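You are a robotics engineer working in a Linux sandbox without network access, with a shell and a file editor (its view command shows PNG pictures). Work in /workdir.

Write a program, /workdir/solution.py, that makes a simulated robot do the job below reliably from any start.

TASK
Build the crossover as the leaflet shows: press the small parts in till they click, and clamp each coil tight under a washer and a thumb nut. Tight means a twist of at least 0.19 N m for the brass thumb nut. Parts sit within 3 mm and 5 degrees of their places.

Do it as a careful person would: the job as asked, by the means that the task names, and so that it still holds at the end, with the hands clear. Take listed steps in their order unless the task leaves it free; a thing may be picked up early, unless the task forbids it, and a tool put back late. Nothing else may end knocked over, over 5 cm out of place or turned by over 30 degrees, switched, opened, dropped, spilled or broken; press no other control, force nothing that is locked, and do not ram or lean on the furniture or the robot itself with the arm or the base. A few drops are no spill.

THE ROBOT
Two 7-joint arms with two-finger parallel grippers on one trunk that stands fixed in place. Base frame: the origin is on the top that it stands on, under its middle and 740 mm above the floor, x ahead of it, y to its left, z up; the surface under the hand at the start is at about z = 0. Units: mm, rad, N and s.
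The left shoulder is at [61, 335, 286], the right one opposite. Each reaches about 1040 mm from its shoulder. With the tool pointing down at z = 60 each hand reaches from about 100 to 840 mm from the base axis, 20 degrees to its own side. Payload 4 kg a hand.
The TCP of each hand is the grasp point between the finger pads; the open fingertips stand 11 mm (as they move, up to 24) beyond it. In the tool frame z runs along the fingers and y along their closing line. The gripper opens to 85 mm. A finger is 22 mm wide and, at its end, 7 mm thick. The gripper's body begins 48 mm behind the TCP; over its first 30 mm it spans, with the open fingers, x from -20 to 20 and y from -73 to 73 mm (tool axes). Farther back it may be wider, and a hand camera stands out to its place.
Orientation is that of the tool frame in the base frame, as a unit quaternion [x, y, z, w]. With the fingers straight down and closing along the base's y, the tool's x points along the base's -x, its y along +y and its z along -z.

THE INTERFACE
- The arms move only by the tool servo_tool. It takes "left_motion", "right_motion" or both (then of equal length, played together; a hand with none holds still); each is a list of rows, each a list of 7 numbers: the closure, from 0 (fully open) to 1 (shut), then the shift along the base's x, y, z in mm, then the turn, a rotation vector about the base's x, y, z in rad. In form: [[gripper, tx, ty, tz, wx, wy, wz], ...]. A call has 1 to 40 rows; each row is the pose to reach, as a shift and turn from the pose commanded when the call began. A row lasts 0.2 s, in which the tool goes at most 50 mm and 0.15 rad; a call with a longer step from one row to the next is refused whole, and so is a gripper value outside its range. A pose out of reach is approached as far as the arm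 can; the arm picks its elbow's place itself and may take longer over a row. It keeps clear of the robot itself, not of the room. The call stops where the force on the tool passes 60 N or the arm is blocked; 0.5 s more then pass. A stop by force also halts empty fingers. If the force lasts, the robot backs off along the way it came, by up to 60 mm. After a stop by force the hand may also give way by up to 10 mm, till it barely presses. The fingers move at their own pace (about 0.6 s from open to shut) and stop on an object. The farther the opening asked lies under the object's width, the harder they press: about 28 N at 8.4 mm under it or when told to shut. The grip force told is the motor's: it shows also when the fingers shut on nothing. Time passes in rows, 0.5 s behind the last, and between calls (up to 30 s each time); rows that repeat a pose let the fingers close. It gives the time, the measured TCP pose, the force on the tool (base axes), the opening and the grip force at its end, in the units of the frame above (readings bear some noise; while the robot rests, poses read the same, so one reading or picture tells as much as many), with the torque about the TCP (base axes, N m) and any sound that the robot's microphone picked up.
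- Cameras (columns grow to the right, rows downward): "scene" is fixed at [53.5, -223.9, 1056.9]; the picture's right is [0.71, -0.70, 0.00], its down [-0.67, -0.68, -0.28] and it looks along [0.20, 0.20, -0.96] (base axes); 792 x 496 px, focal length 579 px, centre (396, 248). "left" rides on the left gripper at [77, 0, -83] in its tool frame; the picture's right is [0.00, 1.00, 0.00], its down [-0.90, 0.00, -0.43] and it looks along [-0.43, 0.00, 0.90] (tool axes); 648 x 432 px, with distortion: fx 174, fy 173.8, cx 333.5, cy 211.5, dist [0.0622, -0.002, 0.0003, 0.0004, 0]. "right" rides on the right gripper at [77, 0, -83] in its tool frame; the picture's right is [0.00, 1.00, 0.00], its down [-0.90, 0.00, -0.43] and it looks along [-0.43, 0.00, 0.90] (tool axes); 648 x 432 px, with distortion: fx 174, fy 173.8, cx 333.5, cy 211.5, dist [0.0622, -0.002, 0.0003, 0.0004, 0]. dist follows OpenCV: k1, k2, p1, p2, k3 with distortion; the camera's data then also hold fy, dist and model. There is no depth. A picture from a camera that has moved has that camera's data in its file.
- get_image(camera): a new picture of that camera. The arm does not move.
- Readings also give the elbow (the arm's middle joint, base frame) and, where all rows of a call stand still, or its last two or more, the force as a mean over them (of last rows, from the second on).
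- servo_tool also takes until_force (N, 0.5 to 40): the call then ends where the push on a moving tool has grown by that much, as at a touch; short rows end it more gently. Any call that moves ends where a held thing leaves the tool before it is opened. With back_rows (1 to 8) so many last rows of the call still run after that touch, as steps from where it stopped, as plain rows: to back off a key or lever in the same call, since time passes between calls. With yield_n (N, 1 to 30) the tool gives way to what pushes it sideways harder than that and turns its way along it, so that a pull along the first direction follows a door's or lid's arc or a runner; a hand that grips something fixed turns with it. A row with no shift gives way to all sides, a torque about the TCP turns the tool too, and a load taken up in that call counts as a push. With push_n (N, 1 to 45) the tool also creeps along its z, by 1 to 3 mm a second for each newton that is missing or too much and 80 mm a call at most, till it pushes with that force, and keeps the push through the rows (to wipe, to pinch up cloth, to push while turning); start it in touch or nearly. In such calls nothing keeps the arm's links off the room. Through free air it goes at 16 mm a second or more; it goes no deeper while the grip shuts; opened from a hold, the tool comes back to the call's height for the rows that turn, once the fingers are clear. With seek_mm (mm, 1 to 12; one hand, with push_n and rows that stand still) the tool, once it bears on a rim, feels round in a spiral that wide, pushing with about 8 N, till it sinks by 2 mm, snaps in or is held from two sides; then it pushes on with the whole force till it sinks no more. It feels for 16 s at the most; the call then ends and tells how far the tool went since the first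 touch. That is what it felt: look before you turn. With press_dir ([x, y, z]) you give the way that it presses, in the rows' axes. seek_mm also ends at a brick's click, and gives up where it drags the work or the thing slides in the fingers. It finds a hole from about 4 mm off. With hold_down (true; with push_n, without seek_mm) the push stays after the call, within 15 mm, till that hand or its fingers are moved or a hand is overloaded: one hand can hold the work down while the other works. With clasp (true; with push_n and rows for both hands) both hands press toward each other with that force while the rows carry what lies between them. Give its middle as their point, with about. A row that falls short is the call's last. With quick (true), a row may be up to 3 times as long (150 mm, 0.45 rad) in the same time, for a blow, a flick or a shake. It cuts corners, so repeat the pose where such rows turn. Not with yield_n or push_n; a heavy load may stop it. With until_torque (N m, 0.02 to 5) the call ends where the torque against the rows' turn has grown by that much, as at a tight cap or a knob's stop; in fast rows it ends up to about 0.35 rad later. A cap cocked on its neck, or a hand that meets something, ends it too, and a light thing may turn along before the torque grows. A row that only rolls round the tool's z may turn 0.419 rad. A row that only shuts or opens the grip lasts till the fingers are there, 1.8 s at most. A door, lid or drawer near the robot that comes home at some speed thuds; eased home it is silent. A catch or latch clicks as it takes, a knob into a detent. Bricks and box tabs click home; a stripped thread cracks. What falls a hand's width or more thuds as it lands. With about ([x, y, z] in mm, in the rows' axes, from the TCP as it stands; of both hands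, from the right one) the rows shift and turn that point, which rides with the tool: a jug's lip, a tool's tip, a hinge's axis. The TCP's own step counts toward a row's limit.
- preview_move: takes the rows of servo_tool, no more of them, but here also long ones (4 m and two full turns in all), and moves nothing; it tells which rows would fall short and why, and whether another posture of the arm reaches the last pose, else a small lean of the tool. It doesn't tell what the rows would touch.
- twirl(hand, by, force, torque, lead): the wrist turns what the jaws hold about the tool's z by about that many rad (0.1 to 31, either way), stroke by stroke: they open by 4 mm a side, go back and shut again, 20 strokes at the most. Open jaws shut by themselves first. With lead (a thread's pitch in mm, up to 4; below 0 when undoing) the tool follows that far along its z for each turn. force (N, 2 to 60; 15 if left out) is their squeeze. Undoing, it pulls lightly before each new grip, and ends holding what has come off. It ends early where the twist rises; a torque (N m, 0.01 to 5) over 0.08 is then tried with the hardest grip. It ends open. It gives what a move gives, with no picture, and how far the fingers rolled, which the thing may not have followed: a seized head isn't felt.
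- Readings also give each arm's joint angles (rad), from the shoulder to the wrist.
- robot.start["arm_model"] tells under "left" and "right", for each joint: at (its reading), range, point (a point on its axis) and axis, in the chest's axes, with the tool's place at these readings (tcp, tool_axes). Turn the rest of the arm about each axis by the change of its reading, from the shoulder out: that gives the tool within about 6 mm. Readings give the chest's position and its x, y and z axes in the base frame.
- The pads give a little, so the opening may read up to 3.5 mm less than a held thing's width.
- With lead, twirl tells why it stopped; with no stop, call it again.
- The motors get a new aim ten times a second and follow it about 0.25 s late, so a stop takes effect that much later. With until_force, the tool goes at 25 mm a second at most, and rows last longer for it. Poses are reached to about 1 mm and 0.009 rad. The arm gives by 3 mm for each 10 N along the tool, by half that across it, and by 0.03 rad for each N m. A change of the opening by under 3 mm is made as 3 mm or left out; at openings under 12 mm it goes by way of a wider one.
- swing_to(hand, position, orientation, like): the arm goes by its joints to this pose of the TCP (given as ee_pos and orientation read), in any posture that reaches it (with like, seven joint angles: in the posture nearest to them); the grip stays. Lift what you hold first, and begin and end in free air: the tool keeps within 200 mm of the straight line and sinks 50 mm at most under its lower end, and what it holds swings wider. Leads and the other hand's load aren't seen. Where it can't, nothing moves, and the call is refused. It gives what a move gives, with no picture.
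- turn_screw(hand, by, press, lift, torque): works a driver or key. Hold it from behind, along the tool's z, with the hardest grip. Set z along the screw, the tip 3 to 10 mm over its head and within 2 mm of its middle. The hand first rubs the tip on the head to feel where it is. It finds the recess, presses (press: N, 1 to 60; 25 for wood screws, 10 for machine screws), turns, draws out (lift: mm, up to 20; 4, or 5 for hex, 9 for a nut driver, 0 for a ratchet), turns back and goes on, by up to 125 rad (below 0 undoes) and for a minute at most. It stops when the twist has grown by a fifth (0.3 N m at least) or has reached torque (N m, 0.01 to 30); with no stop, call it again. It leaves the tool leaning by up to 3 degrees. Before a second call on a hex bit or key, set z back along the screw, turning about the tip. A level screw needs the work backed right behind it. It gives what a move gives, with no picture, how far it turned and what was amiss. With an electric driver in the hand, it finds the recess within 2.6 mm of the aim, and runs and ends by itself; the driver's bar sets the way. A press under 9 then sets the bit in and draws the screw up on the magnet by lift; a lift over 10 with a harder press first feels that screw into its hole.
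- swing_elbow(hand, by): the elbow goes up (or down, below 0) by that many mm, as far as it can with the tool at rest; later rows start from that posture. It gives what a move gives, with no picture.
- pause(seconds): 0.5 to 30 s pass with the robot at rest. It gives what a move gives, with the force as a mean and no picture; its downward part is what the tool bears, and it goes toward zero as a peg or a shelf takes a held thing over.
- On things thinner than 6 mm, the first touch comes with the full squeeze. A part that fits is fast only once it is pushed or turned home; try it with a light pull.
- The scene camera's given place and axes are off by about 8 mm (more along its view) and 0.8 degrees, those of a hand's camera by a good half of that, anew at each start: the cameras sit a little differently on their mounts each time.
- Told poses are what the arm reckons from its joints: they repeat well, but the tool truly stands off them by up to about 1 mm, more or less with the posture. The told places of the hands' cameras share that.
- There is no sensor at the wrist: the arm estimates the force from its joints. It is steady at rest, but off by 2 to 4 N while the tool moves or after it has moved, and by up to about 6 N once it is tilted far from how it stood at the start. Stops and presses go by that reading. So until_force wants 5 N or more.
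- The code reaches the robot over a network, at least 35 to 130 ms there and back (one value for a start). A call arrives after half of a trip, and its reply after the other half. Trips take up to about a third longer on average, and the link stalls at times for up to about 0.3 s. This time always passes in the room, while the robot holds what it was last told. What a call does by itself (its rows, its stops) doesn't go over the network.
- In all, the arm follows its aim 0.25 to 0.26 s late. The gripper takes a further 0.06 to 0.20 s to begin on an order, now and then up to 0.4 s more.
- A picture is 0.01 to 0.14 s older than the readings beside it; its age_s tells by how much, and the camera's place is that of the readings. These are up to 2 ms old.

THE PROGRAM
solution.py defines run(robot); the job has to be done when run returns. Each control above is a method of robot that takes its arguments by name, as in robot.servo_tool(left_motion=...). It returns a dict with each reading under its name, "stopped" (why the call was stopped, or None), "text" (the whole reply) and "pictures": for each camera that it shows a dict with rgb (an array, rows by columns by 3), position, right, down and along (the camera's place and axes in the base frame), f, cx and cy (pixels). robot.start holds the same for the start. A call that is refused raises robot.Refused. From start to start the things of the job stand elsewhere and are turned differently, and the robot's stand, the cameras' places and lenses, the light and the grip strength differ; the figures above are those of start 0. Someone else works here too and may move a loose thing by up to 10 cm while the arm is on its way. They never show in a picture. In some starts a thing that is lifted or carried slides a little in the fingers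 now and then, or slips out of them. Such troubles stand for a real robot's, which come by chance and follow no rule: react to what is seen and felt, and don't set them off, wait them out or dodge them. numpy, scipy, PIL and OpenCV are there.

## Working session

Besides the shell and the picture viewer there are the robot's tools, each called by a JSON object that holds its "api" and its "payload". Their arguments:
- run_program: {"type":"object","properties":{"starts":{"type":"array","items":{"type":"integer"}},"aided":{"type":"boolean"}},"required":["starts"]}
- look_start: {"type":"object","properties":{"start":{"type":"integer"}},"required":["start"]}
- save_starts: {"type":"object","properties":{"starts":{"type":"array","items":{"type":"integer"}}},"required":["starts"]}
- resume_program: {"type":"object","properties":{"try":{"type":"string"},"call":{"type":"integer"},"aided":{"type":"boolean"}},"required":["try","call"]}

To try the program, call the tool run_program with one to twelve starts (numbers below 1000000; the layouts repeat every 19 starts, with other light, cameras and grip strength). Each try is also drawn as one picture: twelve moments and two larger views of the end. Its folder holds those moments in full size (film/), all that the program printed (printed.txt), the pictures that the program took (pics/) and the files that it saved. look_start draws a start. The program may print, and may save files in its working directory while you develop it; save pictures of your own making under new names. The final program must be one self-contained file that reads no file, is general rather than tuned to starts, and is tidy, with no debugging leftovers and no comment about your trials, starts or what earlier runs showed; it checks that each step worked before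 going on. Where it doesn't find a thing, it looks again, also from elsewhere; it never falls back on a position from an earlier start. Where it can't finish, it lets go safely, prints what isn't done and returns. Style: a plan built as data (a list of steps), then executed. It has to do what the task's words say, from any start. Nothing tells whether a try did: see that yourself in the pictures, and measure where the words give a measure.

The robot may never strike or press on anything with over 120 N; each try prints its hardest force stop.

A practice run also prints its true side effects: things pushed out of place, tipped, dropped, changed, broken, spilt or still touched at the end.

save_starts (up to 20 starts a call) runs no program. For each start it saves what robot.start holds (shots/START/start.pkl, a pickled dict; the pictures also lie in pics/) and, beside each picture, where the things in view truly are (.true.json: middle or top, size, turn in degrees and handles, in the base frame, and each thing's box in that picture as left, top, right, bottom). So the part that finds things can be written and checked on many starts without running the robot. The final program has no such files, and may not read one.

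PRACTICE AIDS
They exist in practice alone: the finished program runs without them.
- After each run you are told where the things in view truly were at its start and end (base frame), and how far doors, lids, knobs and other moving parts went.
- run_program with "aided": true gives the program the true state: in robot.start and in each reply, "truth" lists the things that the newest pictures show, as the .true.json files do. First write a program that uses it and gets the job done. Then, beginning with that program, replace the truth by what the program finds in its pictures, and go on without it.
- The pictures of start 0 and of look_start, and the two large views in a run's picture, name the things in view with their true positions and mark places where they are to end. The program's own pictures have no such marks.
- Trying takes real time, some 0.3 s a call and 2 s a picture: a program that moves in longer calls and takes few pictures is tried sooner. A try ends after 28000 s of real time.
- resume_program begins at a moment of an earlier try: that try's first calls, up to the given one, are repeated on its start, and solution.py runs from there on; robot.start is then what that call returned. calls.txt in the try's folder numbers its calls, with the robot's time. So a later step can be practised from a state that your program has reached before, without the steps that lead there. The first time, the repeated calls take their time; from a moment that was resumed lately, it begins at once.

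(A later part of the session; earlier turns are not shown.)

```bash
cd /workdir && cat runs/012_start0/printed.txt | cut -c1-200 | head -70; echo; echo "--- last twirl of each nut in logged runs"; grep -h "twirl\|screw_on" runs/04[14]_start*/trace.txt 2>/dev/null | grep -o "the twist[^{]*\|the [a-z ]*slip[^{]*\|the fingers[^{]*" | sort | uniq -c; echo; f=$(ls runs/044_start*/trace.txt | head -1); grep "is_tight" $f | cut -c1-260 | head -26
```

```text
 [428.0, 100.1, 79.6, 0.19, 0.02, -0.0] F [-1.3, 2.4, 3.5] T [-0.27, -0.18, -0.02] w 38.4 0.0 the twist at the wrist rose to the torque asked for None
 [428.0, 100.2, 79.7, 0.19, 0.01, -0.0] F [-1.2, 2.5, 3.5] T [-0.4, -0.15, 0.0] w 25.3 27.8  None
turn [428.4, 100.3, 79.7, 0.14, 0.02, -0.0] F [-0.3, 0.8, 2.5] T [-0.12, -0.05, 0.26] w 25.5 27.7  None
turn [428.5, 100.4, 80.0, 0.08, 0.02, -0.0] F [-0.2, 0.4, 3.0] T [-0.23, -0.03, 0.23] w 25.5 28.1  None
turn [428.5, 100.4, 80.0, 0.02, 0.02, -0.0] F [-1.2, 1.3, 2.8] T [-0.22, -0.27, 0.16] w 26.0 27.7  None
turn [428.6, 100.3, 80.0, -0.04, 0.02, -0.0] F [-1.7, 1.1, 2.3] T [-0.2, -0.26, 0.09] w 26.0 28.2  None
turn [428.4, 100.3, 80.0, -0.1, 0.02, -0.0] F [-0.4, 1.7, 2.6] T [-0.2, -0.12, 0.07] w 26.0 28.0  None
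 [428.3, 100.3, 79.9, -0.11, 0.02, -0.0] F [-0.9, 1.6, 2.5] T [-0.23, -0.16, -0.15] w 39.6 0.0  None
   [428.0, 100.0, 53.0] 27.0 0 [46.0, 61.0]
grip [240.9, -132.2, 25.8, -0.12, 0.0, 0.0] F [-0.3, 0.7, -2.2] T [-0.12, -0.05, 0.01] w 27.1 28.0  None
   [170.0, -1.0, 8.0] 90.0 90 [0.0, 15.0]
low [189.0, -0.4, 22.8, -0.0, -1.04, -0.0] F [-2.9, 0.0, -1.9] T [0.17, -0.25, 0.0] w 40.0 0.1  None
grip [189.3, -0.8, 22.6, -0.0, -1.04, -0.0] F [-2.8, -0.7, -1.4] T [0.21, -0.32, -0.07] w 26.9 27.8  None
[[ 0.    0.86 -0.5  -5.25]
 [ 1.   -0.    0.    0.81]
 [ 0.   -0.5  -0.86 20.97]
 [ 0.    0.    0.    1.  ]]
   [170.0, -1.0, 88.0] 90.0 90 [80.0, 95.0]
S [ 3.07778504e+02  1.99241598e+01  4.49615600e+01 -3.99261707e-03
  5.28034702e-01  3.46905808e-03]
hover [307.6, 19.7, 55.7, -0.0, 0.53, 0.01] F [-0.7, -0.5, -2.1] T [0.07, -0.28, 0.08] w 26.9 28.2  None
   [323.0, 20.0, 37.0] 90.0 0 [24.0, 50.0]
in [307.2, 20.6, 50.0, -0.01, 0.54, 0.01] F [1.1, 3.2, 0.1] T [-0.04, -0.04, 0.09] w 26.9 28.1 stopped in row 12 (right hand): the force on the tool change None
   [323.0, 20.0, 32.0] 90.0 1 [18.0, 45.0]
in [307.1, 20.0, 44.9, -0.0, 0.53, -0.0] F [-0.9, 3.4, -1.8] T [-0.13, -0.04, 0.0] w 26.9 27.3 stopped in row 15 (right hand): the force on the tool change snap
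   [323.0, 20.0, 26.0] 90.0 0 [13.0, 39.0]
   [323.0, 19.0, 26.0] 90.0 0 [13.0, 39.0]

--- last twirl of each nut in logged runs
     42 the twist at the wrist rose to the torque asked for  

390 870.8 [1.7] l set_opening<grips<is_tight<screw_on (1, array([1., 0., 0., 0., 0., 0., 0.]))  -> [377.1   49.7   73.7    0.17   0.     0.01] j7 1.6 w 25.7 F [-0.2, 2.5, 1.8] Tz 0.03   
391 871.8 [2.5] l is_tight<screw_on<make_move<do (2, array([ 1.  ,  0.  ,  0.  ,  0.  ,  0.  , -0.  , -0.06]))  -> [377.2   49.7   73.7    0.12   0.     0.  ] j7 1.6 w 25.7 F [1.5, 1.2, -0.2] Tz 0.28   
392 872.8 [2.4] l is_tight<screw_on<make_move<do (2, array([ 1.  ,  0.  ,  0.  ,  0.  ,  0.  ,  0.  , -0.06]))  -> [377.5   49.7   73.7    0.06   0.01   0.  ] j7 1.7 w 25.7 F [2.8, 0.9, 0.7] Tz 0.25   
393 873.7 [2.1] l is_tight<screw_on<make_move<do (2, array([ 1.  ,  0.  ,  0.  ,  0.  ,  0.  ,  0.  , -0.06]))  -> [377.4   49.7   73.6    0.     0.01   0.  ] j7 1.7 w 26.0 F [0.7, 1.0, 0.8] Tz 0.38   
394 874.7 [2.3] l is_tight<screw_on<make_move<do (2, array([ 1.  ,  0.  ,  0.  ,  0.  , -0.  ,  0.  , -0.06]))  -> [377.5   49.7   73.6   -0.06   0.01   0.  ] j7 1.8 w 26.0 F [0.0, 0.4, 0.5] Tz 0.18   
395 875.7 [2.0] l is_tight<screw_on<make_move<do (2, array([ 1.  ,  0.  ,  0.  ,  0.  ,  0.  ,  0.  , -0.06]))  -> [377.7   49.9   73.8   -0.13   0.01   0.  ] j7 1.8 w 26.0 F [1.8, 1.5, 0.9] Tz 0.18   
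396 876.7 [2.3] l is_tight<screw_on<make_move<do (2, array([ 1.  ,  0.  ,  0.  ,  0.  , -0.  , -0.  , -0.06]))  -> [377.6   49.9   73.8   -0.18   0.01   0.  ] j7 1.9 w 25.7 F [1.9, 1.5, -0.6] Tz 0.16   
397 877.7 [2.3] l is_tight<screw_on<make_move<do (2, array([ 1.  ,  0.  ,  0.  ,  0.  ,  0.  ,  0.  , -0.06]))  -> [377.5   49.8   73.8   -0.25   0.     0.  ] j7 1.9 w 25.2 F [2.7, 2.1, -0.1] Tz -0.04   
398 878.7 [2.3] l is_tight<screw_on<make_move<do (2, array([ 1.  ,  0.  ,  0.  ,  0.  , -0.  , -0.  , -0.06]))  -> [377.7   49.7   73.8   -0.3    0.01   0.  ] j7 2.0 w 25.2 F [1.7, 1.0, 1.2] Tz 0.36   
399 879.6 [3.0] l is_tight<screw_on<make_move<do (2, array([ 1.  ,  0.  ,  0.  ,  0.  ,  0.  , -0.  , -0.06]))  -> [377.8   49.7   73.8   -0.36   0.01   0.  ] j7 2.0 w 25.2 F [3.1, -1.1, 1.5] Tz 0.33   
400 880.6 [1.7] l set_opening<is_tight<screw_on<make_move (1, array([0.58, 0.  , 0.  , 0.  , 0.  , 0.  , 0.  ]))  -> [377.2   50.6   73.8   -0.37   0.01   0.  ] j7 2.0 w 36.4 F [1.1, 0.8, 1.0] Tz 0.07   
425 1101.0 [3.1] l set_opening<grips<is_tight<screw_on (1, array([1., 0., 0., 0., 0., 0., 0.]))  -> [ 384.1  -111.6    67.8    -0.17   -0.      0.  ] j7 1.9 w 25.2 F [0.5, 1.4, -1.5] Tz 0.2   
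426 1102.0 [4.0] l is_tight<screw_on<make_move<do (2, array([ 1.  ,  0.  ,  0.  ,  0.  ,  0.  , -0.  , -0.06]))  -> [ 384.4  -111.6    67.8    -0.22   -0.      0.  ] j7 1.9 w 25.7 F [1.0, 3.4, 1.0] Tz 0.37   
427 1103.0 [3.6] l is_tight<screw_on<make_move<do (2, array([ 1.  ,  0.  ,  0.  ,  0.  , -0.  , -0.  , -0.06]))  -> [ 384.5  -111.7    67.8    -0.29    0.      0.  ] j7 2.0 w 25.7 F [0.9, 2.6, -1.2] Tz 0.31   
428 1104.0 [3.7] l is_tight<screw_on<make_move<do (2, array([ 1.  ,  0.  ,  0.  ,  0.  ,  0.  , -0.  , -0.06]))  -> [ 384.5  -111.8    67.8    -0.35    0.      0.  ] j7 2.0 w 26.0 F [0.6, 0.9, -0.3] Tz 0.3   
429 1105.0 [2.9] l is_tight<screw_on<make_move<do (2, array([ 1.  ,  0.  ,  0.  ,  0.  ,  0.  , -0.  , -0.06]))  -> [ 384.5  -111.9    67.8    -0.41    0.      0.  ] j7 2.1 w 26.0 F [0.4, 1.1, -1.1] Tz 0.2   
430 1106.0 [3.3] l is_tight<screw_on<make_move<do (2, array([ 1.  ,  0.  ,  0.  ,  0.  , -0.  , -0.  , -0.06]))  -> [ 384.   -111.6    68.     -0.47   -0.      0.  ] j7 2.2 w 26.0 F [1.4, 1.9, -1.9] Tz 0.23   
431 1107.0 [3.4] l is_tight<screw_on<make_move<do (2, array([ 1.  ,  0.  ,  0.  ,  0.  ,  0.  , -0.  , -0.06]))  -> [ 384.2  -111.7    68.     -0.53   -0.      0.  ] j7 2.2 w 25.7 F [1.7, 1.2, -1.5] Tz 0.38   
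432 1108.0 [3.6] l is_tight<screw_on<make_move<do (2, array([ 1.  ,  0.  ,  0.  ,  0.  , -0.  , -0.  , -0.06]))  -> [ 384.3  -111.8    68.     -0.59   -0.      0.  ] j7 2.3 w 25.7 F [-0.1, 2.6, 0.1] Tz 0.09   
433 1109.0 [4.1] l is_tight<screw_on<make_move<do (2, array([ 1.  ,  0.  ,  0.  ,  0.  ,  0.  , -0.  , -0.06]))  -> [ 384.3  -111.8    68.     -0.65    0.      0.  ] j7 2.3 w 25.2 F [1.9, 2.4, -0.1] Tz 0.26   
434 1109.9 [3.7] l is_tight<screw_on<make_move<do (2, array([ 1.  ,  0.  ,  0.  ,  0.  ,  0.  ,  0.  , -0.06]))  -> [ 384.4  -112.     68.     -0.71    0.      0.  ] j7 2.4 w 25.2 F [1.0, 3.6, -1.6] Tz 0.24   
435 1110.9 [2.5] l set_opening<is_tight<screw_on<make_move (1, array([0.58, 0.  , 0.  , 0.  , 0.  , 0.  , 0.  ]))  -> [ 384.3  -112.     67.9    -0.72    0.      0.  ] j7 2.4 w 36.4 F [1.2, 3.7, -1.8] Tz 0.11   
```

```bash
cd /workdir && cmp solution.py runs/049_start148/solution.py && echo "same file as tried"; grep -n "^import\|^from" solution.py; echo; grep -n -i "truth\|open(\|pickle\|\.load\|imwrite\|imread\|debug\|todo:\|trial\|start [0-9]\|earlier run\|sleep" solution.py; echo; grep -n -B2 "^# -----" solution.py; echo; sed -n 1,110p solution.py
```

```text
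same file as tried
6:import contextlib
7:import functools
8:import itertools
9:from collections import Counter, namedtuple
11:import cv2
12:import numpy as np
13:from scipy.optimize import least_squares, linear_sum_assignment
14:from scipy.spatial.distance import cdist
15:from scipy.spatial.transform import Rotation

1143:    def in_the_open(place):
1157:        seen = in_the_open(part.place) and sight(views, part, hidden)
1158:        if seen and seen[0] > SEEN and in_the_open(seen[1]):
2138:        while todo:
2145:    for step in todo:
2147:    if not todo:

15-from scipy.spatial.transform import Rotation
16-
17:# ---------------------------------------------------------------- the job
--
79-LEAFLET_HALF = 210
80-
81:# ---------------------------------------------------------------- geometry
--
308-    return (apply(tool_frame(pose), balls[:, :3])[:, 2] - balls[:, 3]).min()
309-
310:# ---------------------------------------------------------------- the robot's model
--
426-        hand = [[0, 0, -20, 65], [0, 0, -70, 78], [50, 0, -110, 65], *hand_balls(0)[hand_balls(0)[:, 3] > 40]]
427-        return np.vstack([self.link_balls(places), moved_balls(np.array(hand), tool)])
428:# ---------------------------------------------------------------- pictures
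--
621-    return (views[0].mount, seen[0]) if np.median(np.abs(misses(x))) < 0.45 else None
622-
623:# ---------------------------------------------------------------- driving a hand
--
813-        return self.readings
814-
815:# ---------------------------------------------------------------- the bench and its parts
--
901-        return points
902-
903:# ---------------------------------------------------------------- finding the parts
--
1184-
1185-
1186:# ---------------------------------------------------------------- finding a part that may lie in any way
--
1332-    found = [fit_fallen(world, best_views(views, kind, frame(point), hidden), kind, point, 2) for point in points]
1333-    return [part.middle for score, part in sorted(found, key=lambda seen: -seen.score) if score > LEAD]
1334:# ---------------------------------------------------------------- planning
--
1701-                return move
1702-        return None
1703:# ---------------------------------------------------------------- building

"""Builds the loudspeaker crossover that the leaflet shows.

The hand cameras find the board, calibrate themselves on its print and find the loose parts.
Every path is tried on a model of the arm and the bench before it is driven. Units: mm, rad, N.
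"""
import contextlib
import functools
import itertools
from collections import Counter, namedtuple

import cv2
import numpy as np
from scipy.optimize import least_squares, linear_sum_assignment
from scipy.spatial.distance import cdist
from scipy.spatial.transform import Rotation

# ---------------------------------------------------------------- the job

# A part's own frame: x along it, z up as it sits on the board, the origin in its body's middle.
# grip is how far the fingertips stay above its underside, entry the height over its seat under which it can only be
# in its fitting, and pitch the spacing of its pins.
Kind = namedtuple("Kind", "name shape size colour grip entry pitch")
BLUE = Kind("blue capacitor", "tube", (30, 16, 16), "blue", 5, 7.4, 0)
YELLOW = Kind("yellow capacitor", "tube", (38, 20, 20), "yellow", 7, 7.4, 0)
RED = Kind("red capacitor", "tube", (46, 26, 26), "red", 9, 9, 0)
FUSE = Kind("fuse", "tube", (38, 12, 12), "white", 3, 5.7, 0)
RESISTOR = Kind("resistor", "block", (48, 13, 13), "white", 1.8, 4.5, 36)
PLUG = Kind("terminal plug", "block", (27, 15, 18), "green", 1.8, 4.5, 14)
LARGE_COIL = Kind("large coil", "disc", (54, 54, 26), "coil", 9, 7.3, 0)
SMALL_COIL = Kind("small coil", "disc", (42, 42, 20), "coil", 6, 7.3, 0)
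WASHER = Kind("washer", "disc", (28, 28, 8), "white", 1.8, 7.3, 0)
NUT = Kind("thumb nut", "disc", (26, 26, 15), "brass", 4, 7.3, 0)
PIN_LENGTH = 8
HOLE_RADIUS = 3.8
NUT_HUB = 6
FUSE_CAP = 8
THREAD_PITCH = 1.0
NUT_TORQUE = 0.3

# The leaflet's steps. A seat is the middle of the fitted part in the board's frame: x to the
# right as the print reads, y away from the reader, z above the bench.
Step = namedtuple("Step", "action kind fitting seat")
PLAN = [
    Step("press_in", BLUE, "3.3 uF", (0, -29, 24)),
    Step("press_in", YELLOW, "6.8 uF", (0, 12, 26)),
    Step("press_in", RED, "15 uF", (0, 58, 29)),
    Step("press_in", RESISTOR, "R1", (-80, -21, 27.5)),
    Step("press_in", RESISTOR, "R2", (82, -12, 27.5)),
    Step("press_in", FUSE, "2 A", (82, -58, 22)),
    Step("press_in", PLUG, "IN", (-80, -64, 30)),
    Step("press_in", PLUG, "OUT", (0, -67, 30)),
    Step("slide_on", LARGE_COIL, "left stud", (-80, 38, 25)),
    Step("slide_on", SMALL_COIL, "right stud", (82, 44, 22)),
    Step("slide_on", WASHER, "left stud", (-80, 38, 42)),
    Step("slide_on", WASHER, "right stud", (82, 44, 36)),
    Step("screw_on", NUT, "left stud", (-80, 38, 53.5)),
    Step("screw_on", NUT, "right stud", (82, 44, 47.5)),
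]

# The board's drawing, and the fixed things of its bench, in the board's frame.
BOARD_TOP = 12
BOARD_HALF = (124.3, 84.3)
PRINTED_RINGS = [(-79.3, 37.45, 28.3), (81.35, 43.5, 22.4)]
FITTING_TOPS = {"3.3 uF": 27, "6.8 uF": 28, "15 uF": 31, "2 A": 27, "R1": 21, "R2": 21, "IN": 21, "OUT": 21,
                "left stud": 53, "right stud": 47}
PLATE = (190, 350, -115, 115, 12)
BENCH_BOXES = [  # x from, x to, y from, y to, top
    (-125, 125, -85, 85, BOARD_TOP),
    (-140, -92, -100, -54, 9), (92, 140, -100, -54, 9),
    (-140, -92, 54, 100, 9), (92, 140, 54, 100, 9),
    PLATE,
    (434, 586, -140, 140, 12), (449, 600, -135, 135, 96),  # the next job's rack and its boards
    (575, 1500, 145, 400, 280), (620, 1500, -130, 145, 40),
    (-720, -540, -100, 400, 60), (-1500, -720, -100, 400, 280),  # the next bench's tray and tools
    (-3000, 3000, 350, 1000, 3000),  # the wall
]
WORK_AREA = (-540, 590, -425, 345)
LEAFLET_PROFILE = [(-96.5, 0), (38, 265), (66, 265), (96.5, 0)]
LEAFLET_HALF = 210

# ---------------------------------------------------------------- geometry

UP = np.array([0.0, 0.0, 1.0])
FINGERS_DOWN = np.diag([-1.0, 1.0, -1.0])


def spin(axis, angle):
    """The rotation matrix for a turn about a unit axis."""
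    return cv2.Rodrigues(np.multiply(axis, float(angle)))[0]


def frame(position, rotation=np.eye(3)):
    result = np.eye(4)
    result[:3, :3], result[:3, 3] = rotation, position
    return result


def level_frame(x, y, z, yaw):
    return frame((x, y, z), spin(UP, yaw))


def nudge(change):
    """A frame from a shift and a rotation vector."""
    return frame(change[:3], cv2.Rodrigues(np.array(change[3:6], float))[0])


def apply(transform, points):
    return np.asarray(points, float) @ transform[:3, :3].T + transform[:3, 3]
```

```bash
cd /workdir && grep -n "#" solution.py | grep -v "# ----" | cut -c1-170
```

```text
19:# A part's own frame: x along it, z up as it sits on the board, the origin in its body's middle.
20:# grip is how far the fingertips stay above its underside, entry the height over its seat under which it can only be
21:# in its fitting, and pitch the spacing of its pins.
40:# The leaflet's steps. A seat is the middle of the fitted part in the board's frame: x to the
41:# right as the print reads, y away from the reader, z above the bench.
60:# The board's drawing, and the fixed things of its bench, in the board's frame.
67:BENCH_BOXES = [  # x from, x to, y from, y to, top
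72:    (434, 586, -140, 140, 12), (449, 600, -135, 135, 96),  # the next job's rack and its boards
74:    (-720, -540, -100, 400, 60), (-1500, -720, -100, 400, 280),  # the next bench's tray and tools
75:    (-3000, 3000, 350, 1000, 3000),  # the wall
240:# A solid is convex: rows [normal, offset], each at most the distance to it.
317:# The room round its shoulders into which the robot won't take a hand.
430:# Chroma is log(blue / green) + i log(red / green), less the bench's. Hues: direction from grey, reach, least strength.
434:        "copper": (2.68, 0.38, 0.55)}  # orange, also in the board's green light
488:            maps[name] = np.maximum(maps[name], np.minimum(near, maps["white"]))  # glare and lettering
653:        self.aim = self.tool  # the frame from which the next rows count
655:        self.bench = None    # the bench's colour as its camera sees it
656:        self.board = None    # the board's frame as this arm reckons it
657:        self.part = None     # what it holds
658:        self.held = None     # that part's frame in the tool frame
659:        self.origin = None   # and where it was taken from
660:        self.berth = None    # its posture while the other hand works
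661:        self.barred = []     # the poses that it didn't get to in this step
804:        self.clicked = False  # whether a part was heard to click since this was last cleared
824:        self.awkward = awkward  # whether it lies on the board or leans on something
825:        self.doubted = doubted  # whether it has to be looked for before it is taken
826:        self.fitting = None     # where it is fitted, once it is
907:STILL_THERE, SEEN = 0.3, 0.4  # the scores that confirm a known part and add a new one
908:DOUBTED, UNSEEN = 0.42, 1.5  # the scores of a known part that isn't confirmed, and of one out of view
1130:    # A fuse's outline also fits on a resistor, but not the other way round.
1188:LEAD, SURE = 0.5, 0.7  # the scores that are worth a close look, and that end a search
1189:FLAT, UNPROPPED = 0.06, 0.2  # what speaks for lying flat rather than nearly so: anywhere, and with nothing to lean on
1191:              "brass": ("coil", "yellow", "white")}  # the other parts on which a colour may show
1297:    if kind.colour == "coil":  # its dark faces are like much else, its copper isn't
1336:# A route rises straight to a pose, swings through some postures to above its goal and comes straight down.
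1339:Move = namedtuple("Move", "hand part grasp route rest")   # rest: where it is laid down first, if at all
1340:Drag = namedtuple("Drag", "hand part route shift")        # a slide under the shut fingertips
1342:DETOURS = [(380, 170), (300, 230), (480, 200), (300, 340), (420, 340)]   # radius and height
1343:LOW_DETOURS = [(380, 100), (300, 100), (460, 100), (250, 100)]           # a load is kept low if it can be
1348:DROP = 14  # the most that a part is let fall where there is no other way to turn it over
1350:OPEN_SPOT = np.array([220.0, 0.0, 0.0])  # where both hands reach with any lean
1534:        self.failed = []  # the moves that went wrong in this step
1535:        self.drags = 0    # and how often a part was dragged in it
1705:CLEAR, HIGH = 105, 335  # heights of a hand: over the work, and over everything on the bench
1706:BERTHS = [(0.9, HIGH), (0.5, HIGH), (0.1, 520), (-0.2, 520)]  # where an idle hand waits: outward angle and height
1708:ATTEMPTS, TROUBLES, TWIRLS = 18, 8, 7  # the most for one step
1709:# Calibration poses over the board, and the places that each hand surveys: for the left hand, in the board's frame.
1717:# How each shape is felt into its fitting: the shifts to try along the hand's x and y, the pushes at each, and how far
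1718:# over its seat they aim.
1724:WIDE_SHIFTS = [(2.8, 0), (-2.8, 0)]  # only after a fresh grip: a part that has slid would go down beside its fitting
2026:        if hand.grips(width) and hand.opening > width - 1:  # a socket is only a little narrower than its part
```

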